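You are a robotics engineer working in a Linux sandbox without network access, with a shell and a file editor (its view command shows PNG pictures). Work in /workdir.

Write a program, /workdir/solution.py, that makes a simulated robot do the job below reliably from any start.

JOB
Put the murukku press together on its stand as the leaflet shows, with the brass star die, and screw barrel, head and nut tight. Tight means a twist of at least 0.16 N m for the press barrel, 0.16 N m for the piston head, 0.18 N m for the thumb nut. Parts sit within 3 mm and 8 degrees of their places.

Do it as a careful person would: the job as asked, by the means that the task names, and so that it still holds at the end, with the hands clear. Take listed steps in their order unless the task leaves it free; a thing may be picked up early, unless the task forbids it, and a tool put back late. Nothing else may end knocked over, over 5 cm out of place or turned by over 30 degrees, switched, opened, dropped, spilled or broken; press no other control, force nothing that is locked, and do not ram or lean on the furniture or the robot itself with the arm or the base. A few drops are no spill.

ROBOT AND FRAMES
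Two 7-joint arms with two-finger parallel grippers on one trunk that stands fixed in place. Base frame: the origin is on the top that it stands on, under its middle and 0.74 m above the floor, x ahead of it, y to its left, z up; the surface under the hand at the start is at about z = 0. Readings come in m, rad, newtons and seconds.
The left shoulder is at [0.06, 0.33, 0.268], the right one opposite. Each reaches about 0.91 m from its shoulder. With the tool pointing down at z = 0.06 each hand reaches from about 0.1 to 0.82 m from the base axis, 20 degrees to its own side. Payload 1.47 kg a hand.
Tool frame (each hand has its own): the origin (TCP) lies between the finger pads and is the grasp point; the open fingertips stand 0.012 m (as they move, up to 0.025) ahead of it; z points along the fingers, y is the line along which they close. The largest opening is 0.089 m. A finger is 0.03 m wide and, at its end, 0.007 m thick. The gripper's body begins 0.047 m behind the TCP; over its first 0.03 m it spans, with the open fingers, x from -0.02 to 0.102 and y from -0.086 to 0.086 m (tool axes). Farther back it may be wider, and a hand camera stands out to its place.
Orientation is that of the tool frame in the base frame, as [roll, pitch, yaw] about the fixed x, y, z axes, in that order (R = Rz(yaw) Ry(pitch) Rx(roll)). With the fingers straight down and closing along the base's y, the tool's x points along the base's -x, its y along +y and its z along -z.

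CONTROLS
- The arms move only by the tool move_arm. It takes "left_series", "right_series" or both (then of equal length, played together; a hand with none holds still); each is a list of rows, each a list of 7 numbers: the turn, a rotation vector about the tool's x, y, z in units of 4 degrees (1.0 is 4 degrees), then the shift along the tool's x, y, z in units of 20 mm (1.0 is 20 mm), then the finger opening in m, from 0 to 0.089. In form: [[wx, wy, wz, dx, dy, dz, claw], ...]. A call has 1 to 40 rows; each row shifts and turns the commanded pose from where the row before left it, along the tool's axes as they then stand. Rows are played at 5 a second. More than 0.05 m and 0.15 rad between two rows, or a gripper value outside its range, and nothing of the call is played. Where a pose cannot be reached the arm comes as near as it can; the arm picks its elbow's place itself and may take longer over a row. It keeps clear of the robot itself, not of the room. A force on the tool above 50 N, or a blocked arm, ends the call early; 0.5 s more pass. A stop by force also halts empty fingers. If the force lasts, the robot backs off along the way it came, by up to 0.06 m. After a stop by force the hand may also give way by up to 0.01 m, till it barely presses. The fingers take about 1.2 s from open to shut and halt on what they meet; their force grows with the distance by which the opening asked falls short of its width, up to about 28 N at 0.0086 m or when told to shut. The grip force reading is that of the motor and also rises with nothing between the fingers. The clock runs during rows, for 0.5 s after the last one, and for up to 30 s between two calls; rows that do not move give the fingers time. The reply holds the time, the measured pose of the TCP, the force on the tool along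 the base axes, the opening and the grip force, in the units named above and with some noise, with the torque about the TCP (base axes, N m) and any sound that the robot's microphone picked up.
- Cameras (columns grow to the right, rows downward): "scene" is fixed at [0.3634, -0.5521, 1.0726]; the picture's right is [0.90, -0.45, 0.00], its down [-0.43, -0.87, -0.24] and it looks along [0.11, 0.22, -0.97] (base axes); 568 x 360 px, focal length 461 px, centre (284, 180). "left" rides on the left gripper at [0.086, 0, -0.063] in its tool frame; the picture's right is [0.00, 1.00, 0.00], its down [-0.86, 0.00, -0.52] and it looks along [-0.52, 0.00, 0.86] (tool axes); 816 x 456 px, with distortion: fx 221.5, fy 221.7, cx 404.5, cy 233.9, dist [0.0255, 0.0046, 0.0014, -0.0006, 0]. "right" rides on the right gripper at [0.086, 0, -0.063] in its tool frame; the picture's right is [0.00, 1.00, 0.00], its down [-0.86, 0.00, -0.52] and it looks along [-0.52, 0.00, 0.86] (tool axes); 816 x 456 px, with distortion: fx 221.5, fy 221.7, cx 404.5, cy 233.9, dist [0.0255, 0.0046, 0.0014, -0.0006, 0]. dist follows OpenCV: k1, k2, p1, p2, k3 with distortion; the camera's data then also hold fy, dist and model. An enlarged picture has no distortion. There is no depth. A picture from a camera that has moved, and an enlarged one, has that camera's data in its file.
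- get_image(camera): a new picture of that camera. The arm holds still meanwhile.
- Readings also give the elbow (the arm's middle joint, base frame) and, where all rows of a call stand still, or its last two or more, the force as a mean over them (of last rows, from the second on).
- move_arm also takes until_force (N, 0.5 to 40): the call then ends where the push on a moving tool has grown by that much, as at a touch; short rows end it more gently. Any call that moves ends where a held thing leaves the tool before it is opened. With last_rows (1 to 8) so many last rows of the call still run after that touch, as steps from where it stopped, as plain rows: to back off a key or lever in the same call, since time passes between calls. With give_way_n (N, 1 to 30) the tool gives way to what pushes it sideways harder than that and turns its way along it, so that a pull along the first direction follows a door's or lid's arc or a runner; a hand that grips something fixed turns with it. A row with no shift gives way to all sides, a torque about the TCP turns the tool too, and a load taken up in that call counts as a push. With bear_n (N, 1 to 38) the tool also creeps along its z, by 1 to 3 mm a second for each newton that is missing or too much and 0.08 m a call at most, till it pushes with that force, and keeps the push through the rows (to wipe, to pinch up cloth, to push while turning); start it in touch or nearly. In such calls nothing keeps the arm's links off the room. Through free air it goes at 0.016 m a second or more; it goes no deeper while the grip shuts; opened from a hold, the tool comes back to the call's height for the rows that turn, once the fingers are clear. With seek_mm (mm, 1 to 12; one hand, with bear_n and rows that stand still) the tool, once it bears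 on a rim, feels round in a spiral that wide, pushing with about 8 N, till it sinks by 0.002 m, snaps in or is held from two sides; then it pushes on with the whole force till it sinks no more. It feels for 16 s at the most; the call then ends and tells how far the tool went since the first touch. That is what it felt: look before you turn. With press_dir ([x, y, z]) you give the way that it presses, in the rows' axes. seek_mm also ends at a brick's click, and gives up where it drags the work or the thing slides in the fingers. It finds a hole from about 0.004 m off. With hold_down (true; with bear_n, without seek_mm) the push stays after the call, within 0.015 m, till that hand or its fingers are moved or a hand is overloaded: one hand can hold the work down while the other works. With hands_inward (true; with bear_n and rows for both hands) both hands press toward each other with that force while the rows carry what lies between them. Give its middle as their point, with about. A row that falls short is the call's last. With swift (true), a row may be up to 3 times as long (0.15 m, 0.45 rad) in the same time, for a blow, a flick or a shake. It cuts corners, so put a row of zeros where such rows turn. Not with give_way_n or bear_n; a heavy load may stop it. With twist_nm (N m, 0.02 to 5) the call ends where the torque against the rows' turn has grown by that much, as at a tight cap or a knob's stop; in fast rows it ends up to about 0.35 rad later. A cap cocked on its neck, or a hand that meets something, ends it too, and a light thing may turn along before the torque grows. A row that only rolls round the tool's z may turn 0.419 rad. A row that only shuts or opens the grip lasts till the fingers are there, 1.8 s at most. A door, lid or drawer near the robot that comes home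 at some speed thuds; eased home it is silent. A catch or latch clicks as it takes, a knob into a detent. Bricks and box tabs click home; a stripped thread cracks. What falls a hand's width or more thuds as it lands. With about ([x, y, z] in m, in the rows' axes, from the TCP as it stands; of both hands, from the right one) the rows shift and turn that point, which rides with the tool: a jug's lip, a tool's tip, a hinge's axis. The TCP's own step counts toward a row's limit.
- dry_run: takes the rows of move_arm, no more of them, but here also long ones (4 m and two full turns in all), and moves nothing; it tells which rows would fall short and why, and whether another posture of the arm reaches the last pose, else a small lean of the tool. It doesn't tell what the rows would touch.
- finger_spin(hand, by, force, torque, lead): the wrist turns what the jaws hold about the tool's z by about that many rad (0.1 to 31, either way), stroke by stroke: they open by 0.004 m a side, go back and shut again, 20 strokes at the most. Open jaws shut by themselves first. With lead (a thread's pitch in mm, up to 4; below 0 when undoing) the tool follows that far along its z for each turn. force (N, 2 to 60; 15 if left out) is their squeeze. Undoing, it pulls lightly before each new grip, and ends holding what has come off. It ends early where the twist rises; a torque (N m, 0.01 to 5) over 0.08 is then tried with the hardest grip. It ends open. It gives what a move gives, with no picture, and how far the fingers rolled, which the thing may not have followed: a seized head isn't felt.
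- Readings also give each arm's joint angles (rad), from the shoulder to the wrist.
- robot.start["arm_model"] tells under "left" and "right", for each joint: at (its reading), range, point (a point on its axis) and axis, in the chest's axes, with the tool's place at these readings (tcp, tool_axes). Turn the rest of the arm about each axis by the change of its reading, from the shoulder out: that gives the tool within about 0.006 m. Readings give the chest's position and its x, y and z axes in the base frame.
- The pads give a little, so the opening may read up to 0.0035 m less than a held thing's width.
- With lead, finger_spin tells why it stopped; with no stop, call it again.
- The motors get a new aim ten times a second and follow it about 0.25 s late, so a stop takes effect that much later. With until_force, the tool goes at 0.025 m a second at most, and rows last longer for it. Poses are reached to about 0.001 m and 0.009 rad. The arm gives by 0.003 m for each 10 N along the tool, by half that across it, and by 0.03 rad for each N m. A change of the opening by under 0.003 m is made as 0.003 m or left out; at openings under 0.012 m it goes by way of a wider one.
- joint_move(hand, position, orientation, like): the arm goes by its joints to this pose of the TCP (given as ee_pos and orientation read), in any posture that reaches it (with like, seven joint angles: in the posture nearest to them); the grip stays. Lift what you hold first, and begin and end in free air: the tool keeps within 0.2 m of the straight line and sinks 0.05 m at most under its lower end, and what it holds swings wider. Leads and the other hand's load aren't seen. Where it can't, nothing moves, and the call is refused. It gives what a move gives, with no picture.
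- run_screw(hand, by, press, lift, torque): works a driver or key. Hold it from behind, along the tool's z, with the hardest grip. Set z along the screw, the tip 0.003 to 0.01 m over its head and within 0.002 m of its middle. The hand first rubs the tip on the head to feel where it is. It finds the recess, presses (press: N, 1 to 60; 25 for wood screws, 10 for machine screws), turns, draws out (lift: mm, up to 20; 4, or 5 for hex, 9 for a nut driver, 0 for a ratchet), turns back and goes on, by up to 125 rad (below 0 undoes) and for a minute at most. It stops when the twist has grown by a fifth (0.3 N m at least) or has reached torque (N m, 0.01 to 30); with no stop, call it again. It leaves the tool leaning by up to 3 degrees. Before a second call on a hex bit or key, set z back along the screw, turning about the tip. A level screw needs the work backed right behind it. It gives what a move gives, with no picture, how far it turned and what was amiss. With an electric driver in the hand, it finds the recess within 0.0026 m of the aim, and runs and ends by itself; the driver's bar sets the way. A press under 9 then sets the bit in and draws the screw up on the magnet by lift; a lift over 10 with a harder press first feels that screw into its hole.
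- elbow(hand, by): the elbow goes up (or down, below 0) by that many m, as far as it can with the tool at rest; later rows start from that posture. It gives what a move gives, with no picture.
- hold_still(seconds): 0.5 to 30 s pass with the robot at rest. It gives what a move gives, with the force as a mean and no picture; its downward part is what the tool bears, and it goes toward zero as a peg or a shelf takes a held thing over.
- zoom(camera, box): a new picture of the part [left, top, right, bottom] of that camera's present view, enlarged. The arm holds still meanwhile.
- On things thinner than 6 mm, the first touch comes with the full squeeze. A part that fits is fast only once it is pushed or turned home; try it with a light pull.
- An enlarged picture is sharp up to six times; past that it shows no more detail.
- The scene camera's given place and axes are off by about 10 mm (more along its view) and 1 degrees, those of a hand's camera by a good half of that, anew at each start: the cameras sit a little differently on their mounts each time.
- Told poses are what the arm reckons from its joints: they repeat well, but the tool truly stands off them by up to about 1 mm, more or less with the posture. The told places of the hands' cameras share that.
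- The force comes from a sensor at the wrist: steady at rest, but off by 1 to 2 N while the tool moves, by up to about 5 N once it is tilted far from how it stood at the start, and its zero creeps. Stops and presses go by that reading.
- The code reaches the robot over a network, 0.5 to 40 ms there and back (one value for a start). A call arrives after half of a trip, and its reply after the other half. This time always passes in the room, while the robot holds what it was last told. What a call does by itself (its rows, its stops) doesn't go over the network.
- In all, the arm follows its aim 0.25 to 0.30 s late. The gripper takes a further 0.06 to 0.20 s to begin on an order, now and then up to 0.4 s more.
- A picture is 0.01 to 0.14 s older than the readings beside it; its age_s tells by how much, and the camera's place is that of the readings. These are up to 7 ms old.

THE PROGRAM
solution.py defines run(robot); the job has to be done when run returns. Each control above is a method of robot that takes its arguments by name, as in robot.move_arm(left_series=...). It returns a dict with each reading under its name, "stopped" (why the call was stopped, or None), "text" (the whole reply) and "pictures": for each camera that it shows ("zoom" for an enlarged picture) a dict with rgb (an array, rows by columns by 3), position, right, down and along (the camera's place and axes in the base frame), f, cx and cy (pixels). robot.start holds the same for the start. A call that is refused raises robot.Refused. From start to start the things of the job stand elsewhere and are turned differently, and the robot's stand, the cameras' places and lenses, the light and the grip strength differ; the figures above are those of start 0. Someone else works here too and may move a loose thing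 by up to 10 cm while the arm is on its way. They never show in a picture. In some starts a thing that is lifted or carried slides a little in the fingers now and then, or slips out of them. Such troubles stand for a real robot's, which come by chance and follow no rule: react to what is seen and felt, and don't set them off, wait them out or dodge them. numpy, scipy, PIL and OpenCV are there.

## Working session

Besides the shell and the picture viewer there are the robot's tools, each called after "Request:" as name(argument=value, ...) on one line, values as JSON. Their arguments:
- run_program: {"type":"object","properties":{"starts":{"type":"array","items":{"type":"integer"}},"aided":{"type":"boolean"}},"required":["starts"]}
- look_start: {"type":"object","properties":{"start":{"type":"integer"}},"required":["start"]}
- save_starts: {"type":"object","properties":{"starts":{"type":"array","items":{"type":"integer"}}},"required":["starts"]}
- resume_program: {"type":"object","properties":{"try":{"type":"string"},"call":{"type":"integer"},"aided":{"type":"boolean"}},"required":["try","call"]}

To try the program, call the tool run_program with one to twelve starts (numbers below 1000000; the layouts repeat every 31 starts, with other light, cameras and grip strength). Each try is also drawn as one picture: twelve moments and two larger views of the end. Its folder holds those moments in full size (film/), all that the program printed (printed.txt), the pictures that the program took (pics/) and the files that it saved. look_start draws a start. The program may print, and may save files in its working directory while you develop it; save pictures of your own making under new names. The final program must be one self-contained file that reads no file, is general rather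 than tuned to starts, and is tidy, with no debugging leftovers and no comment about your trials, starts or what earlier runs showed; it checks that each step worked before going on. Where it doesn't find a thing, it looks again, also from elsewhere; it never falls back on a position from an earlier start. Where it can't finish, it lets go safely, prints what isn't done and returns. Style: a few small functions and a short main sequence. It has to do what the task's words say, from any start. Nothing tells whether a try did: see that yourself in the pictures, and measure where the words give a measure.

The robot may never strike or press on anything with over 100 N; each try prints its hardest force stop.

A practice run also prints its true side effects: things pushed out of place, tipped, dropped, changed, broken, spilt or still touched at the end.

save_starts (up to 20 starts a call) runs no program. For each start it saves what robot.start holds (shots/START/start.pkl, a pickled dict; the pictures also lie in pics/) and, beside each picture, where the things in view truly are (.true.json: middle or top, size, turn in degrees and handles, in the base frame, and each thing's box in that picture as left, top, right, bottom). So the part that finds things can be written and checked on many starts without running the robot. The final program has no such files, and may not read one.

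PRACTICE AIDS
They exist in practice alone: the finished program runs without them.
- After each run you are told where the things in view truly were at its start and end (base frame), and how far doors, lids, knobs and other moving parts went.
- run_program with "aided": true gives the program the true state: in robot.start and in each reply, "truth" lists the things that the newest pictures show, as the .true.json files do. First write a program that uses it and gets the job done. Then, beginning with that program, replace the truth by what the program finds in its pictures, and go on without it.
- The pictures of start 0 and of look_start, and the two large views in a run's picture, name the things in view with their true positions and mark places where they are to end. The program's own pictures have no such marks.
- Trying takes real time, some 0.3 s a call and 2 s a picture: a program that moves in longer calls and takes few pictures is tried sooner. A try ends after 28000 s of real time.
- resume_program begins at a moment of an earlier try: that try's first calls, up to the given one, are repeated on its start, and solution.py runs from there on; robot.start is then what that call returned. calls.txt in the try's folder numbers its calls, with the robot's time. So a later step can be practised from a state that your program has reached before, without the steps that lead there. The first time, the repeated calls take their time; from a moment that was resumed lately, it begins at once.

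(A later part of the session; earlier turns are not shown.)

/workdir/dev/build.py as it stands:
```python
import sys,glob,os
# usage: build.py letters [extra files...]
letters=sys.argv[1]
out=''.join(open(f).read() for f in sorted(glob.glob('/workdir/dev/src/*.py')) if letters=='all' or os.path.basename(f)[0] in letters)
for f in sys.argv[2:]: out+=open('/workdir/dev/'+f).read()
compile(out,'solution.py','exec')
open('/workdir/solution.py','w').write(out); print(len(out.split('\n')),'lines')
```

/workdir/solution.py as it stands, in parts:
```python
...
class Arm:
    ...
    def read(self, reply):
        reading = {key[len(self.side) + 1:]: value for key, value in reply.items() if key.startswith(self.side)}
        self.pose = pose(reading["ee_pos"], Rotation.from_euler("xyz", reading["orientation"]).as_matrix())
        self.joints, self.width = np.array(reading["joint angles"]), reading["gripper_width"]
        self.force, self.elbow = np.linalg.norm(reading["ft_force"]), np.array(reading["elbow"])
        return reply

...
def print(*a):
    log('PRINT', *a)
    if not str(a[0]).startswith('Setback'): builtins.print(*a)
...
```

```bash
cd /workdir; cat dev/src/i_grasp.py dev/src/k_main.py
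```

```text
# ---------------------------------------------------------------- taking things up and setting them down

STANDOFF = 0.07
GRAZING_POINTS = (0.0135, 0.0155, 0.011)


class Grasp:
    """A way to hold a thing: the tool's pose, the thing's pose in the tool frame, and the width at the pads.

    In a grazing grasp a corner of each fingertip slides over whatever a low thing lies on. The point along the
    fingertips that meets the thing changes from one attempt to the next.
    """

    def __init__(self, tool, hold, width, cost, grazing=False):
        self.tool, self.hold, self.width, self.cost, self.grazing = tool, hold, width, cost, grazing
        self.opening = min(OPEN, width + (0.008 if grazing else 0.014))


def backed(frame, distance):
    return shifted(frame, -distance * frame[:3, 2])


def slant(tool):
    """The angle between the fingers and straight down."""
    return math.acos(np.clip(-tool[2, 2], -1, 1))


def best_first(options, costs, extra):
    """The options in the order of their costs plus an extra cost that takes long to reckon; None rules one out."""
    heap = [(cost, index, False) for index, cost in enumerate(costs) if cost < math.inf]
    heapq.heapify(heap)
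    while heap:
        cost, index, complete = heapq.heappop(heap)
        if complete:
            yield cost, options[index]
        elif (more := extra(options[index])) is not None:
            heapq.heappush(heap, (cost + more, index, True))


def unlike(options, tool_of, count):
    """The first few of the options whose tool poses differ well from those before them."""
    earlier = []
    for _, option in options:
        steps = [change(tool, tool_of(option)) for tool in earlier]
        if all(np.linalg.norm(step[:3]) > 0.04 or np.linalg.norm(step[3:]) > 0.33 for step in steps):
            earlier.append(tool_of(option))
            yield option
            if len(earlier) == count:
                return


def ways_to_hold(thing, direct):
    """Waists and flats, each with a pitch of the tool. In a direct way the thing can go onto the press as it is."""
    if thing.on_edge(thing.pose):
        return []
    if direct:
        pitches = range(-30, 31, 5) if thing.thin else [0] * (tilt_of(thing.pose) < 6)
        return [(thing.waists[0], math.radians(pitch) * Y) for pitch in pitches]
    return ([(waist, math.radians(pitch) * Y) for waist in thing.waists for pitch in range(-180, 180, 10)]
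            + [(flat, sign * math.pi / 2 * X) for flat in thing.flats for sign in (1, -1)])


def all_grasps(thing, direct):
    for frame, ((x, z, width, depth), pitch), yaw in itertools.product(thing.like_poses(), ways_to_hold(thing, direct), YAWS):
        axes = turn(yaw * Z) @ turn(pitch) @ DOWN
        up = frame[2, :3] @ axes
        if up[2] > -0.45:
            continue
        cost = slant(frame @ pose(axes=axes)) ** 2 + slant(axes) ** 2 + 3 * up[1] ** 2
        for deep, aside in itertools.product((1.0, 0.7), (0.0, 0.008) if abs(up[0]) > 0.1 else (0.0,)):
            tool = pose((x, 0, z) + axes @ (math.copysign(aside, up[0]), 0, deep * depth - finger_tip(width)), axes)
            if apply(frame @ tool, box((-0.015, 0.015), [0], [finger_tip(width)]))[:, 2].min() > MM:
                yield Grasp(frame @ tool, inverse(tool), width, cost + (1 - deep) + 15 * aside)
        if thing.height < 0.02 and abs(frame[2, 2]) > 0.999 and abs(up[0]) > 0.4:
            ground, corner = (frame[2, 2] < 0) * thing.height * Z, GRAZING_POINTS[thing.grazed % len(GRAZING_POINTS)]
            tool = pose(ground + axes @ (math.copysign(corner, up[0]), 0, -finger_tip(width)), axes)
            yield Grasp(frame @ tool, inverse(tool), width, cost + 0.7, grazing=True)


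def fits_round(thing, grasp):
    """Whether the hand touches the thing with its pads alone."""
    return box_distance(apply(grasp.hold, thing.skin), gripper_boxes(grasp.width + 1.5 * MM)) > 0.4 * MM


def room_at(world, tool, grasp, points):
    """The hand's clearance as it comes to this pose or leaves it."""
    way = [backed(tool, distance) for distance in (0, 0.02, 0.045, STANDOFF)]
    room = world.clearance(way[:1], gripper_boxes(grasp.width), points, ample=0.012)
    return room if room < MM else world.clearance(way, gripper_boxes(grasp.opening), points, ample=room)


def reachable(world, arm, tools, ease=0.0):
    return world.reaches(arm, tools, ease) & world.reaches(arm, [backed(tool, STANDOFF) for tool in tools], ease)


def stances(thing, grasp):
    """Costs and poses of the tool that set a thing on the table at the origin; a small one may fall a little."""
    tool, hand = inverse(grasp.hold), np.vstack(gripper_corners(grasp.width))
    options, by_flats = [], abs(tool[2, 1]) > 0.5
    for lean in np.radians((0, 90, -90) if thing.tall or by_flats else range(-100, 101, 10)):
        axes = turn(lean * tool[:3, 0 if by_flats else 1])
        stance = pose(-(thing.corners @ axes[2]).min() * Z, axes) @ tool
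        if slant(stance) < 1.23:
            fall = max(0, 0.8 * MM - apply(stance, hand)[:, 2].min())
            if fall <= (0 if thing.tall else 0.02):
                options.append((3 * abs(lean) + 60 * fall, shifted(stance, fall * Z)))
    return sorted(options, key=lambda option: option[0])


def grasps_for(world, arm, thing, direct):
    """The grasps that an arm can take, with their costs, the best first."""
    points = world.obstacles(but=[thing])
    points = points[np.linalg.norm(points - thing.centre, axis=1) < 0.34]
    grasps = list(all_grasps(thing, direct))
    if grasps:
        grasps = list(itertools.compress(grasps, reachable(world, arm, [grasp.tool for grasp in grasps])))

    def least(grasp):
        return 3 * max(0, slant(inverse(grasp.hold)) - 1.23)

    def extra(grasp):
        tool = shifted(grasp.tool, 0.005 * grasp.grazing * Z)
        room = room_at(world, tool, grasp, points)
        if room > MM and fits_round(thing, grasp) and (ends := [(0.0,)] if direct else stances(thing, grasp)):
            outward = tool[:3, 0] @ unit(tool[:3, 3] - arm.chain.shoulder)
            return ends[0][0] - least(grasp) + 0.4 * ramp(-room, -6 * MM, 0) + 0.05 * (1 - outward)
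        return None
    return best_first(grasps, [grasp.cost + least(grasp) for grasp in grasps], extra)


def last_look(world, arm, thing):
    """Makes sure, just before the fingers go down, that a thing is where it was measured."""
    view = arm.zoom(thing.centre, thing.radius + 0.025)
    frame, match = fit(thing, thing.pose, [view], RESTING, others=neighbours(world, thing))
    if match < 0.4 or np.linalg.norm(apply(frame, thing.middle) - thing.centre) > 5 * MM:
        raise Trouble(f"the {thing.name} has been moved")


def pick(world, arm, thing, direct):
    """Takes a thing up; tells whether the arm could get at it."""
    for grasp in unlike(grasps_for(world, arm, thing, direct), lambda grasp: grasp.tool, 8):
        arm.claw, lifted = grasp.opening, shifted(grasp.tool, 0.04 * Z)
        if try_travel(world, arm, backed(grasp.tool, STANDOFF), [grasp.tool, lifted]):
            break
    else:
        return False
    last_look(world, arm, thing)
    arm.go(backed(grasp.tool, 0.04))
    bumped = arm.feel(shifted(grasp.tool, 0.007 * grasp.grazing * Z), 6, 3 * MM)
    if grasp.grazing and not bumped:
        thing.grazed += 1
        arm.feel(shifted(grasp.tool, -0.005 * Z), 2, 0.5 * MM)
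    if bumped or not arm.shut_on(grasp.width):
        arm.grip(grasp.opening)
        arm.go(backed(arm.aim, STANDOFF), stride=0.015)
        raise Trouble(f"the fingers have missed the {thing.name}")
    arm.load, arm.grasp = thing, grasp
    arm.go(lifted, stride=0.01)
    return True


def look_in_hand(arm):
    """Notes it if the load has slid or swung in the fingers by more than a picture could mistake."""
    thing, grasp = arm.load, arm.grasp
    thing.pose = arm.pose @ grasp.hold
    if "brass" in thing.colours:
        view = arm.zoom(thing.centre, thing.radius + 0.015, True)
        frame, match = fit(thing, thing.pose, [view], GRIPPED, axes=arm.pose[:3, :3])
        hold = inverse(arm.pose) @ frame
        slide = apply(hold, thing.middle) - apply(grasp.hold, thing.middle)
        if match > 0.5 and (np.linalg.norm(slide[::2]) > 4.5 * MM or np.linalg.norm(change(grasp.hold, hold)[3:]) > 0.16):
            grasp.hold = shifted(hold, -slide[1] * Y)


def let_go(arm):
    thing, arm.load = arm.load, None
    thing.pose = arm.pose @ arm.grasp.hold
    arm.grip(arm.grasp.opening)
    arm.go(backed(arm.aim, STANDOFF), stride=0.015)


def free_spots(world, thing):
    """Bare places with room round them, and their costs: best within easy reach of an arm that works at the stand."""
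    room = cKDTree(world.obstacles(but=[thing])[:, :2]).query(world.bare[:, :2])[0]
    spread_out = np.linalg.norm(thing.corners[:, :2], axis=1).max()
    costs = (np.linalg.norm(world.bare - thing.centre, axis=1) + np.linalg.norm(world.bare - world.axis, axis=1)
             + 8 * np.maximum(0.11 - room, 0))
    reach = [np.linalg.norm((world.bare - arm.chain.shoulder)[:, :2], axis=1) for arm in builders(world)]
    costs += 15 * np.maximum(np.abs(np.array(reach) - 0.45) - 0.15, 0).min(0)
    costs += 10 * np.maximum(0.17 - cKDTree(world.robot_skin[:, :2]).query(world.bare[:, :2])[0], 0)
    costs += 10 * np.maximum(0.18 - world.bare[:, 0], 0)
    chosen = []
    for index in np.argsort(costs):
        apart = all(np.linalg.norm(world.bare[index] - spot) > 0.05 for spot, _ in chosen)
        if apart and room[index] > spread_out + 0.02 and len(chosen) < 20:
            chosen.append((world.bare[index], costs[index]))
    return chosen


def put_down(world, arm):
    """Sets the load on a bare spot, as upright as the grip allows; if that is lying, it points another way."""
    thing, grasp, points = arm.load, arm.grasp, world.obstacles(but=[arm.load])
    ends = [(tool := pose(spot, turn(yaw * Z)) @ stance, cost + more + (tool @ grasp.hold)[:2, 2] @ thing.pose[:2, 2])
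            for more, stance in stances(thing, grasp)[:4] for spot, cost in free_spots(world, thing) for yaw in YAWS[::2]]
    ends = list(itertools.compress(ends, reachable(world, arm, [end[0] for end in ends]))) if ends else []

    def extra(end):
        room = room_at(world, shifted(end[0], 0.012 * Z), grasp, points)
        turning = np.linalg.norm(change(arm.aim, end[0])[3:])
        return 0.1 * turning + ramp(-room, -0.012, 0) if room > 6 * MM else None
    for tool, _ in unlike(best_first(ends, [end[1] for end in ends], extra), lambda end: end[0], 12):
        if try_travel(world, arm, shifted(tool, 0.04 * Z), [tool, backed(tool, STANDOFF)]):
            break
    else:
        raise Trouble(f"no room to put the {thing.name} down")
    frame = tool @ grasp.hold
    look_in_hand(arm)
    tool = frame @ inverse(grasp.hold)
    arm.go(shifted(tool, 0.035 * Z))
    arm.feel(shifted(tool, -0.012 * Z), 3, 1.5 * MM)
    let_go(arm)


def shoves(world, thing):
    """Strokes of shut fingertips that push a part toward open table: the first pose, the way, and the cost."""
    body, points = apply(thing.pose, thing.skin), world.obstacles(but=[thing])
    low, spots = body[:, 2].min(), cKDTree([spot for spot, _ in free_spots(world, thing)])
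    above, height = cKDTree(points[points[:, 2] > low + 2 * MM]), low + min(0.3 * (thing.top - low), 0.012)
    for heading in YAWS[::2]:
        ahead = level(heading)
        rooms = [above.query(body + way * ahead)[0].min() for way in (0, 0.015, 0.03, 0.045)]
        if min(rooms) > min(rooms[0] - MM, 4 * MM):
            rolling = (1 - abs(thing.pose[2, 2])) * (1 - abs(thing.pose[:3, 2] @ ahead))
            cost = 20 * spots.query(thing.centre + 0.045 * ahead)[0] + (5 if thing.thin else 1) * rolling
            rear = body[np.argmin(body @ ahead)] - thing.centre
            for yaw, pitch, back in itertools.product(YAWS[::2], (-0.9, -0.45, 0, 0.45, 0.9), (0.013, 0.025)):
                axes, place = turn(yaw * Z) @ turn(pitch * Y) @ DOWN, thing.centre * (1, 1, 0) + (rear @ ahead - back) * ahead
                edge = axes @ (-0.015 * np.sign(pitch), 0, finger_tip(SHUT))
                yield pose(place + height * Z - edge, axes), (back + 0.035) * ahead, cost + pitch ** 2 + 20 * back


def push_along(world, arm, start, way):
    """Sets the shut fingertips down at a pose and pushes along a way; tells whether the arm got there."""
    arm.claw = SHUT
    if not try_travel(world, arm, backed(start, STANDOFF), [start, shifted(start, way)]):
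        return False
    arm.feel(shifted(start, 0.008 * Z), 3, 3 * MM) or arm.feel(start, 2, 0.5 * MM)
    arm.feel(shifted(arm.aim, way), 6, 2 * MM)
    arm.go(shifted(arm.aim, -3 * MM * unit(way)), backed(arm.aim, STANDOFF), stride=0.015)
    return True


def shove(world, thing):
    """Pushes away a part that the fingers cannot get round; a disc that stands on edge topples."""
    strokes, hand = list(shoves(world, thing)), gripper_boxes(SHUT)
    points, others = world.obstacles(), world.obstacles(but=[thing])
    options = [(arm, *stroke) for arm in world.arms if strokes
               for stroke in itertools.compress(strokes, reachable(world, arm, [stroke[0] for stroke in strokes]))]

    def extra(option):
        start, way = shifted(option[1], 3 * MM * Z), option[2]
        room = min(world.clearance([backed(start, back) for back in (0, 0.03, STANDOFF)], hand, points, ample=3 * MM),
                   world.clearance([shifted(start, way / count) for count in (1, 1.5, 3)], hand, others, ample=3 * MM))
        return 0.3 * option[0].waiting if room > 2.5 * MM else None
    for arm, start, way, _ in unlike(best_first(options, [option[3] for option in options], extra), lambda option: option[1], 8):
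        if push_along(world, arm, start, way):
            thing.mirages += [thing.centre] * thing.on_edge(thing.pose)
            thing.lose()
            return
    raise Trouble(f"the {thing.name} is out of reach")


# ---------------------------------------------------------------- the job

STEPS = [(mount, "ring", "ring in the stand"), (drop_die, "star die", "star die in the ring"),
         (screw_on, "barrel", "barrel screwed in"), (screw_on, "head", "head screwed on"),
         (key_crank, "crank", "crank on the square"), (mount, "washer", "washer on the stud"),
         (screw_on, "nut", "nut screwed on")]


def empty_hand(world, arm):
    """Puts the load down on a bare spot; what is gone or badly held is let down where it is and noted as lost."""
    thing = arm.load
    arm.grip(SHUT)
    thing.pose = arm.pose @ arm.grasp.hold
    with contextlib.suppress(Trouble):
        if arm.holds(arm.grasp.width):
            if np.linalg.norm((thing.pose[:3, 3] - world.axis)[:2]) < 0.02:
                arm.go(shifted(arm.aim, (HEIGHTS[thing.name][0] + 0.02 - foot_height(arm)) * Z), stride=0.01)
            put_down(world, arm)
    if arm.load:
        arm.aim = arm.pose
        if arm.width > 3 * MM:
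            arm.move(shifted(arm.aim, -arm.aim[2, 3] * Z), stride=2 * MM, until_force=3)
        let_go(arm)
        thing.lose()


def recover(world):
    """Leaves both hands empty and in free air."""
    for arm in world.arms:
        arm.aim = arm.pose
        if arm.load:
            empty_hand(world, arm)
        elif not arm.waiting:
            arm.grip(min(OPEN, arm.width + 0.012) if arm.claw == SHUT else arm.claw)
            arm.move(backed(arm.aim, 0.05), stride=0.015)


def persist(world, action, *arguments, tries=15):
    """Tries an action several times, unless the same keeps going wrong; tells whether it has worked."""
    setbacks = []
    while len(setbacks) < tries and (len(setbacks) < 7 or len(set(setbacks[-7:])) > 1):
        try:
            action(world, *arguments)
            return True
        except Trouble as trouble:
            print(f"Setback: {trouble}.")
            setbacks.append(str(trouble))
            if action is not recover and not persist(world, recover, tries=3):
                break
    return False


def withdraw(world):
    for arm in world.arms:
        make_way(world, arm, arm.aim)


def run(robot):
    world, steps = World(robot), list(STEPS)
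    if persist(world, get_bearings, robot, tries=2) and persist(world, survey, tries=5):
        persist(world, stand_up, world.things["barrel"], tries=3)
        while steps and persist(world, steps[0][0], world.things[steps[0][1]]):
            steps.pop(0)
        persist(world, withdraw, tries=2)
    print("Not done: " + ", ".join(step[2] for step in steps) if steps else "The press is put together and tight.")
```

```bash
cd /workdir; cat dev/src/j_build.py
```

```text
# ---------------------------------------------------------------- working at the press

PALM = 0.047
HOPS = np.vstack([circle(1.2 * MM * count, count=max(1, 6 * count)) for count in range(4)])

# The height of each part's foot: where it meets the press if it is off the axis, where it first rests, and at home.
HEIGHTS = {"ring": (0.022, 0.017, 0.017), "star die": (0.040, 0.0365, 0.020), "barrel": (0.033, 0.029, 0.0226),
           "head": (0.1176, 0.042, 0.035), "crank": (0.166, 0.151, 0.142), "washer": (0.166, 0.156, 0.154),
           "nut": (0.166, 0.163, 0.157)}


def sweep(world, arm, tool, opening, rise, ignoring=()):
    """The longest clockwise run of poses that a hand can take round the press, at this pose and above it."""
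    axis = pose(world.axis)
    frames = [axis @ pose(axes=turn(-yaw * Z)) @ inverse(axis) @ tool for yaw in YAWS]
    points = world.obstacles(but=[arm.load, world.stack[0], *ignoring])
    out = np.linalg.norm((points - world.axis)[:, :2], axis=1)
    points, hand = points[(out > 0.032) & (out < 0.35)], gripper_boxes(opening)
    fine = world.reaches(arm, frames) & world.reaches(arm, [shifted(frame, rise * Z) for frame in frames])
    fine = [ok and world.clearance([frame], hand, points) > 6 * MM for frame, ok in zip(frames, fine)]
    runs = [list(run) for ok, run in itertools.groupby(range(2 * len(fine)), lambda i: fine[i % len(fine)]) if ok]
    return [frames[index % len(frames)] for index in max(runs, key=len, default=[])[:len(frames) - 3]]


def builders(world):
    """The arms that can work over the stand from above; failing that, the nearer one."""
    tool = from_above(world.axis + 0.07 * Z, 0)
    able = [arm for arm in world.arms if len(sweep(world, arm, tool, 0.05, 0.19, world.located())) > 8]
    return able or [min(world.arms, key=lambda arm: np.linalg.norm(arm.chain.shoulder - world.axis))]


def builder(world):
    """The arm that has measured where the press stands; if that is in doubt, it is measured anew."""
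    if world.gauged_by is None:
        gauge_stack(world, builders(world)[0])
    return world.gauged_by


def middle_first(frames):
    return [frames[index] for index in sorted(range(len(frames)), key=lambda i: abs(i - len(frames) / 2 + 0.5))]


def go_over_press(world, arm, tools, rise):
    """Goes to a pose this far above the first of the tool poses that can be reached; returns that one."""
    for tool in unlike(enumerate(tools), lambda tool: tool, 8):
        if try_travel(world, arm, shifted(tool, rise * Z), [tool]):
            return tool
    raise NoRoom(f"the {arm.side} hand cannot get over the press")


def choose_plan(world, thing, failed):
    """The arm to take a thing with, and whether that can put it straight onto the press."""
    for direct, arms in ((True, builders(world)), (False, world.arms)):
        costs = {arm: next(grasps_for(world, arm, thing, direct), [math.inf])[0] for arm in arms
                 if (arm, direct) not in failed}
        for arm in costs:
            costs[arm] += 4 * max(np.linalg.norm((place - arm.chain.shoulder)[:2]) - 0.58 for place in
                                  (thing.centre, world.axis if direct else thing.centre, arm.chain.shoulder + 0.58 * X))
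        if min(costs.values(), default=math.inf) < math.inf:
            return min(costs, key=costs.get), direct
    return None, False


def fetch(world, thing, enough=None):
    """Gets a part into a hand that can put it onto the press; first sets it upright or nearer, if need be.

    Given a test for what is enough, it only sets the part down anew till that is met.
    """
    failed, seen_by = set(), None
    for _ in range(18):
        if thing.pose is None:
            search(world, thing)
        if enough and enough(thing):
            return None
        arm, direct = choose_plan(world, thing, failed | {(arm, True) for arm in world.arms if enough})
        if arm is None and seen_by:
            shove(world, thing)
            failed, seen_by = set(), None
            continue
        arm = arm or best_viewer(world, thing.centre, 0.14)
        if direct and world.gauged_by is not arm:
            gauge_stack(world, arm)
        if seen_by is not arm:
            seen_by = arm if inspect(world, arm, thing) else None
            if seen_by is None and thing.pose is not None:
                failed.add((arm, direct))
        elif not pick(world, arm, thing, direct):
            failed.add((arm, direct))
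        elif direct:
            return arm
        else:
            put_down(world, arm)
            failed, seen_by = set(), None
    raise Trouble(f"the {thing.name} is out of reach")


def stand_up(world, thing):
    """Sets a lying part on its end before it can roll away."""
    fetch(world, thing, enough=lambda part: abs(part.pose[2, 2]) > 0.9)


def clear_press(world, but):
    """Moves aside the loose parts that lie across the stand."""
    def is_clear(part):
        return np.linalg.norm((apply(part.pose, part.skin) - world.axis)[:, :2], axis=1).min() > 0.05
    for part in world.located(but=[but, *world.stack]):
        if part.name in HEIGHTS:
            fetch(world, part, enough=is_clear)


def check_press(world, arm):
    """Makes sure, just before a part goes down, that the press is where it was measured."""
    thing = arm.load
    thing.pose = arm.pose @ arm.grasp.hold
    stand = world.stack[0]
    frame, match = fit(stand, stand.pose, [arm.zoom(stand.centre, 0.085)], RESTING, others=world.located(but=[stand]))
    if match < 0.35 or gap(frame, stand.pose) > 3.5 * MM:
        world.gauged_by = None
        raise Trouble("the stand has been moved")


def carry_to_press(world, thing, order=middle_first):
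    """Fetches a part and holds it upright just over the press; gives the arm and the part's pose at first rest."""
    clear_press(world, thing)
    arm, (rim, rest, _) = fetch(world, thing), HEIGHTS[thing.name]
    rise = rim - rest + 0.02
    tools = sweep(world, arm, pose(world.axis + rest * Z) @ inverse(arm.grasp.hold), arm.grasp.opening, rise)
    frame = go_over_press(world, arm, order(tools), rise) @ arm.grasp.hold
    check_press(world, arm)
    look_in_hand(arm)
    arm.go(shifted(frame, rise * Z) @ inverse(arm.grasp.hold))
    return arm, frame


def foot_height(arm):
    return (arm.pose @ arm.grasp.hold)[2, 3]


def touch_rim(arm, frame):
    """Learns how high the load sits in the fingers by setting it on the rim, just beside its place."""
    rim, rest, _ = HEIGHTS[arm.load.name]
    tool = shifted(frame, (rim - rest) * Z + 0.005 * arm.aim[:3, 1]) @ inverse(arm.grasp.hold)
    arm.go(shifted(tool, 0.02 * Z))
    touched = arm.feel(shifted(tool, -0.008 * Z), 3)
    sag = foot_height(arm) - rim
    if not touched or abs(sag) > 8 * MM:
        raise Trouble(f"the {arm.load.name} sits askew in the fingers")
    arm.grasp.hold = inverse(arm.pose) @ shifted(arm.pose @ arm.grasp.hold, -sag * Z)


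def seat(world, arm, frame):
    """Lowers the load to its first rest, hopping round that place for as long as it stands on the rim."""
    rim, rest, home = HEIGHTS[arm.load.name]
    touch_rim(arm, frame)
    tool, end = frame @ inverse(arm.grasp.hold), max(home, rest - 0.01) - rest - 0.004
    seated = rest + min(3 * MM, (rim - rest) / 2) + 3 * MM * arm.load.thin
    for hop in HOPS[:19] if arm.load.tall else HOPS:
        raised = shifted(arm.aim, 3 * MM * Z)
        arm.go(raised, shifted(tool, hop + (raised[2, 3] - tool[2, 3]) * Z))
        arm.feel(shifted(tool, hop + max(rim - rest - 0.005, end) * Z), 2, 0.4 * MM)
        for force in (3, 4, 5):
            if seated < foot_height(arm) < rim - 2.5 * MM:
                arm.feel(shifted(arm.aim, (rest + end - foot_height(arm)) * Z), force)
        if not arm.holds(arm.grasp.width):
            raise Trouble(f"the {arm.load.name} has slipped")
        if foot_height(arm) < seated:
            return
    world.gauged_by = None
    raise Trouble(f"the {arm.load.name} does not go into its place")


def add_to_stack(world, thing):
    heading = 0.0 if thing.pose is None else bearing(thing.pose[:3, 0])
    thing.pose, thing.turns = pose(world.axis + HEIGHTS[thing.name][2] * Z, turn(heading * Z)), 0.0
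    world.stack.append(thing)


def leave_on_press(world, arm):
    thing = arm.load
    let_go(arm)
    add_to_stack(world, thing)


def lost_over_press(world, thing):
    return thing.pose is None and thing.lost_at is not None and np.linalg.norm((thing.lost_at - world.axis)[:2]) < 0.07


def spot_on_press(world, thing):
    """Looks whether a lost part has landed on the press; if so, notes its pose. The washer hides the crank's hub."""
    start = pose(world.axis + HEIGHTS[thing.name][1] * Z)
    top = max(start[2, 3] + thing.height, *(part.top for part in world.stack))
    views = close_views(world, builder(world), apply(start, thing.middle * Z), thing.radius + 0.02, top)
    if thing.thin:
        hub = [("brass", 1.0, circle(0.0075, count=16))]
        frame, match = start, max((1 - agreement([view], hub, start[None])[0] for view in views), default=0)
    else:
        start = best_place(views, marks_of(thing, np.eye(4)), spread([start[:3, 3]], headings(10)), 0, 10)[0]
        frame, match = fit(thing, start, views, others=neighbours(world, thing))
    if match > 0.6 and gap(frame, start) < 0.012:
        thing.pose = frame


def mount(world, thing):
    """Puts a part onto the press and lets go of it, unless it has fallen into its place."""
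    if lost_over_press(world, thing):
        spot_on_press(world, thing)
        if thing.pose is not None and tilt_of(thing.pose) < 4 and thing.pose[2, 3] < HEIGHTS[thing.name][1] + 2.5 * MM:
            add_to_stack(world, thing)
            return
    arm, frame = carry_to_press(world, thing)
    seat(world, arm, frame)
    leave_on_press(world, arm)


def feel_top(world, expected):
    """The height at which the shut fingertips touch the press on its axis."""
    arm = builder(world)
    arm.claw, tip = SHUT, finger_tip(SHUT)
    tools = sweep(world, arm, from_above(world.axis + (expected + tip) * Z, 0), SHUT, 0.03)
    tool = go_over_press(world, arm, sorted(tools, key=arm.off), 0.03)
    arm.go(shifted(tool, 0.017 * Z))
    arm.feel(shifted(tool, -0.008 * Z), 3)
    height = arm.pose[2, 3] - tip
    arm.go(shifted(tool, 0.04 * Z), stride=0.02)
    return height


def coax_die(world, heading):
    """Pushes a die that lies on the ring's rim toward the middle."""
    rim = world.things["ring"].top + 1.2 * MM + finger_tip(SHUT)
    for yaw in (heading + math.pi / 2, heading - math.pi / 2):
        if push_along(world, builder(world), from_above(world.axis + rim * Z - 0.062 * level(heading), yaw), 0.03 * level(heading)):
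            break


def drop_die(world, die):
    """Lets the die fall into the ring from the ring's rim, and feels whether it lies flat in there."""
    if lost_over_press(world, die):
        add_to_stack(world, die)
    if die not in world.stack:
        arm, frame = carry_to_press(world, die)
        arm.feel(shifted(frame, -0.006 * Z) @ inverse(arm.grasp.hold), 3)
        leave_on_press(world, arm)
    for heading in np.radians((0, 180, 90, 270, 45, 225)):
        above = feel_top(world, die.top) - die.top
        if abs(above) < 3 * MM:
            return
        if above < 0:
            break
        coax_die(world, heading)
    world.take_off(die)
    search(world, die)
    raise Trouble("the die does not lie in the ring")


def key_crank(world, crank):
    """Sets the crank on the square and turns it, bearing lightly, till it drops home."""
    def knob_away(tools):
        arm = world.gauged_by
        helper = unit((world.other(arm).chain.shoulder - world.axis) * (1, 1, 0))
        return sorted(tools[:-7] or tools[:1], key=lambda tool: (tool @ arm.grasp.hold)[:3, 0] @ turn(0.8 * Z) @ helper)
    if lost_over_press(world, crank):
        spot_on_press(world, crank)
    arm, frame = carry_to_press(world, crank, knob_away)
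    seat(world, arm, frame)
    for angle in (1.75, -1.75, 1.75):
        if foot_height(arm) > HEIGHTS["crank"][2] + 3 * MM:
            arm.roll(angle, 0.05, wait=3, bear_n=4, twist_nm=0.06)
            arm.roll(0, wait=10, bear_n=6)
    if foot_height(arm) > HEIGHTS["crank"][2] + 3 * MM:
        raise Trouble("the crank does not drop onto the square")
    leave_on_press(world, arm)


# ---------------------------------------------------------------- screwing

PITCHES = {"barrel": 2 * MM, "head": 2 * MM, "nut": MM}


def come_to_turn(world, height, opening, rise):
    """Brings the hand over the press, wound back for a stroke; gives the arm, its pose lower down, and the stroke."""
    arm, step = builder(world), YAWS[1]
    arm.claw = opening
    tools = sweep(world, arm, from_above(world.axis + height * Z, 0), opening, rise)
    start = go_over_press(world, arm, middle_first(tools), rise)
    here = next(index for index, tool in enumerate(tools) if tool is start)
    back, ahead = (next((count for count in range(len(way), 0, -2) if arm.can_go([start] + way[:count])), 0)
                   for way in (tools[:here][::-1], tools[here + 1:]))
    if back + ahead < 2:
        raise NoRoom(f"the {arm.side} hand has no room to turn")
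    arm.roll(-back * step, wait=1)
    return arm, tools[here - back], (back + ahead) * step


def rolled(start, frame):
    """The clockwise angle from one pose of a hand that points down to another."""
    return (bearing(start[:3, 0]) - bearing(frame[:3, 0]) + 0.1) % math.tau - 0.1


def wind_back(arm, start, opening):
    """Opens the fingers and rolls them back to the pose at which a stroke starts."""
    arm.grip(opening)
    angle = rolled(start, arm.aim)
    arm.go(start @ pose(axes=turn(angle * Z)))
    arm.roll(-angle, wait=1)


def run_down(world, thing):
    """Turns a part down its thread, stroke by stroke, till it bottoms."""
    (_, rest, home), (_, waist, width, depth) = HEIGHTS[thing.name], thing.waists[0]
    pitch, opening = PITCHES[thing.name], width + 0.012
    arm, start, stroke = come_to_turn(world, rest + waist - depth + finger_tip(width), opening, 0.04)
    if arm.feel(start, 6, 3 * MM):
        raise Trouble(f"the fingers do not get round the {thing.name}")
    stops, most = 0, thing.turns + (rest - home) / pitch + 3
    while stops < 2 and thing.turns < most:
        if not arm.shut_on(width):
            world.take_off(thing)
            raise Trouble(f"the {thing.name} is not on the press")
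        stops = stops + 1 if arm.roll(stroke, 0.16, wait=3, bear_n=4, twist_nm=0.08) else 0
        thing.turns += rolled(start, arm.pose) / math.tau
        wind_back(arm, shifted(start, -min(thing.turns * pitch, rest - home) * Z), opening)
    arm.go(shifted(arm.aim, 0.04 * Z), stride=0.02)


def twist_once(arm, start, stroke, opening, twist, **options):
    """Makes one slow stroke with the hardest grip; tells whether the twist has stopped it, and how far it went."""
    arm.grip(SHUT)
    if options:
        arm.roll(0, wait=10, **options)
    stopped, angle = arm.roll(stroke, 0.04, wait=2, twist_nm=twist, **options), rolled(start, arm.pose)
    wind_back(arm, start, opening)
    return stopped, angle


def twist_home(arm, start, stroke, opening, slack, twist, **options):
    """Turns on till the twist has been met twice; tells whether it has.

    The slack is the angle by which the whole press may turn along. Within it, the last twist has to come at once.
    """
    met, stroke = 0, min(stroke, 1.5)
    for _ in range(math.ceil((slack + 2.5) / stroke) + 2):
        stopped, angle = twist_once(arm, start, stroke, opening, twist, **options)
        met, slack = met + stopped, slack - angle
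        if stopped and met > 1 and (angle < 0.3 or slack < 0):
            return True
    return False


def check_thread(world, thing, top):
    """Makes sure that a part is all the way down, and that it was its thread that took it there."""
    if top > thing.top + 2.5 * MM:
        raise Trouble(f"the {thing.name} does not run down its thread")
    if thing.turns < 1.5:
        world.stack.remove(thing)
        if thing.name == "barrel":
            thing.pose = thing.flipped()
        raise Trouble(f"the thread of the {thing.name} has not taken")


def tighten_under_palm(world, thing):
    """Tightens a part while the palm bears on it, so that the ring cannot turn on the stand."""
    opening = thing.waists[0][2] + 0.008
    arm, start, stroke = come_to_turn(world, thing.top - PALM, opening, 0.08)
    arm.feel(shifted(start, 0.012 * Z), 6, 3 * MM)
    arm.feel(shifted(start, -0.005 * Z), 3)
    start = shifted(start, (arm.pose[2, 3] - start[2, 3] + MM) * Z)
    try:
        check_thread(world, thing, arm.pose[2, 3] + PALM)
        return any(twist_home(arm, start, stroke, opening, 0, 0.24, bear_n=push) for push in (14, 22))
    finally:
        arm.grip(opening)
        arm.go(shifted(arm.aim, 0.08 * Z), stride=0.02)


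def screw_on(world, thing):
    """Puts a threaded part onto the press, runs it down and tightens it."""
    if thing not in world.stack:
        mount(world, thing)
    try:
        run_down(world, thing)
        if not (tighten_nut if thing.name == "nut" else tighten_under_palm)(world, thing):
            raise Trouble(f"the {thing.name} does not come tight")
    finally:
        world.gauged_by = None


def blocking_poses(world, helper):
    """Poses in which shut fingers stand in the path of the crank's knob, each with the knob's way to them."""
    turner, knob, options = world.other(helper), bearing(world.things["crank"].pose[:3, 0]), []
    for yaw, pitch in itertools.product(YAWS, np.radians((-80, -65, -50, 65, 80))):
        axes = turn(yaw * Z) @ turn(pitch * Y) @ DOWN
        out = -unit(axes[:, 2] * (1, 1, 0))
        tool = pose(world.axis + 0.053 * out + 0.165 * Z - finger_tip(SHUT) * axes[:, 2], axes)
        way = (knob - bearing(out)) % math.tau
        crowding = 1 + out @ unit((turner.chain.shoulder - world.axis) * (1, 1, 0))
        options.append((tool, way, 0.08 * way + 0.5 * crowding + abs(abs(pitch) - 1.2) + 0.3 * (pitch > 0)))
    options = list(itertools.compress(options, reachable(world, helper, [option[0] for option in options])))
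    points, hand = world.obstacles(), gripper_boxes(SHUT)

    def extra(option):
        return 0 if world.clearance([backed(option[0], back) for back in (0, 0.03, STANDOFF)], hand, points) > 0.01 else None
    return unlike(best_first(options, [option[2] for option in options], extra), lambda option: option[0], 8)


def stop_steadying(world, helper):
    helper.steadying = False
    make_way(world, helper, helper.aim)
    helper.go(backed(helper.aim, STANDOFF), stride=0.015)


def tighten_nut(world, nut):
    """Tightens the nut while the other hand blocks the crank, so that the press cannot turn along."""
    check_thread(world, nut, feel_top(world, nut.top))
    (_, waist, width, depth), helper = nut.waists[0], world.other(world.gauged_by)
    height, opening = nut.pose[2, 3] + waist - depth + finger_tip(width), width + 0.012
    gauge_stack(world, world.gauged_by)
    for tool, way, _ in blocking_poses(world, helper):
        helper.claw = SHUT
        if try_travel(world, helper, backed(tool, STANDOFF), [tool]):
            helper.steadying = True
            try:
                if helper.feel(tool, 3, 3 * MM):
                    continue
                arm, start, stroke = come_to_turn(world, height, opening, 0.04)
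                tight = not arm.feel(start, 6, 3 * MM) and any(
                    twist_home(arm, start, stroke, opening, way + 1.3, twist) for twist in (0.25, 0.21))
                if tight:
                    twist_once(arm, start, min(stroke, 0.7), opening, 0.32)
                arm.go(shifted(arm.aim, 0.04 * Z), stride=0.02)
                return tight
            except NoRoom:
                continue
            finally:
                stop_steadying(world, helper)
    return False
```

```bash
cd /workdir; cp -r dev/src dev/src_v6; awk 'length>120 {print FILENAME":"FNR": "length}' dev/src/*.py; python dev/build.py all; python -m pyflakes solution.py 2>&1 | head; cat dev/ed.py; python - <<'E'
import ast,re,collections
src=open('/workdir/solution.py').read()
t=ast.parse(src)
names=[]
for n in ast.walk(t):
    if isinstance(n,(ast.FunctionDef,ast.ClassDef)): names.append(n.name)
for n in t.body:
    if isinstance(n,ast.Assign):
        for m in ast.walk(n.targets[0]):
            if isinstance(m,ast.Name): names.append(m.id)
for n in ast.walk(t):
    if isinstance(n,ast.Attribute) and isinstance(n.ctx,ast.Store): names.append(n.attr)
for n in sorted(set(names)):
    c=len(re.findall(r'\b'+n+r'\b',src))
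    if c<2: print('unused',n)
for n in ast.walk(t):
    if isinstance(n,ast.FunctionDef) and n.end_lineno-n.lineno>26: print(n.name,n.end_lineno-n.lineno)
E
```

```text
dev/src/a_geom.py:128: 126
dev/src/c_view.py:10: 121
dev/src/c_view.py:93: 130
dev/src/e_arm.py:84: 121
dev/src/g_find.py:97: 131
dev/src/g_find.py:98: 123
dev/src/g_find.py:123: 126
dev/src/g_find.py:191: 122
dev/src/h_look.py:170: 123
dev/src/i_grasp.py:66: 126
dev/src/i_grasp.py:173: 122
dev/src/i_grasp.py:206: 122
dev/src/i_grasp.py:239: 126
dev/src/i_grasp.py:267: 129
dev/src/j_build.py:234: 132
dev/src/j_build.py:404: 125
2089 lines
python3.13: No module named pyflakes
def sub(f,*pairs):
    f=f if '/' in f else '/workdir/dev/src/'+f.replace('.py','')+'.py'
    s=open(f).read()
    for a,b in zip(pairs[::2],pairs[1::2]):
        assert a in s,(f,a); s=s.replace(a,b)
    open(f,'w').write(s)
def cut(f,a,b,new):
    f=f if '/' in f else '/workdir/dev/src/'+f.replace('.py','')+'.py'
    s=open(f).read(); i=s.index(a); j=s.index(b,i) if b else len(s)
    open(f,'w').write(s[:i]+new+s[j:])
unused travel
fetch 30
```

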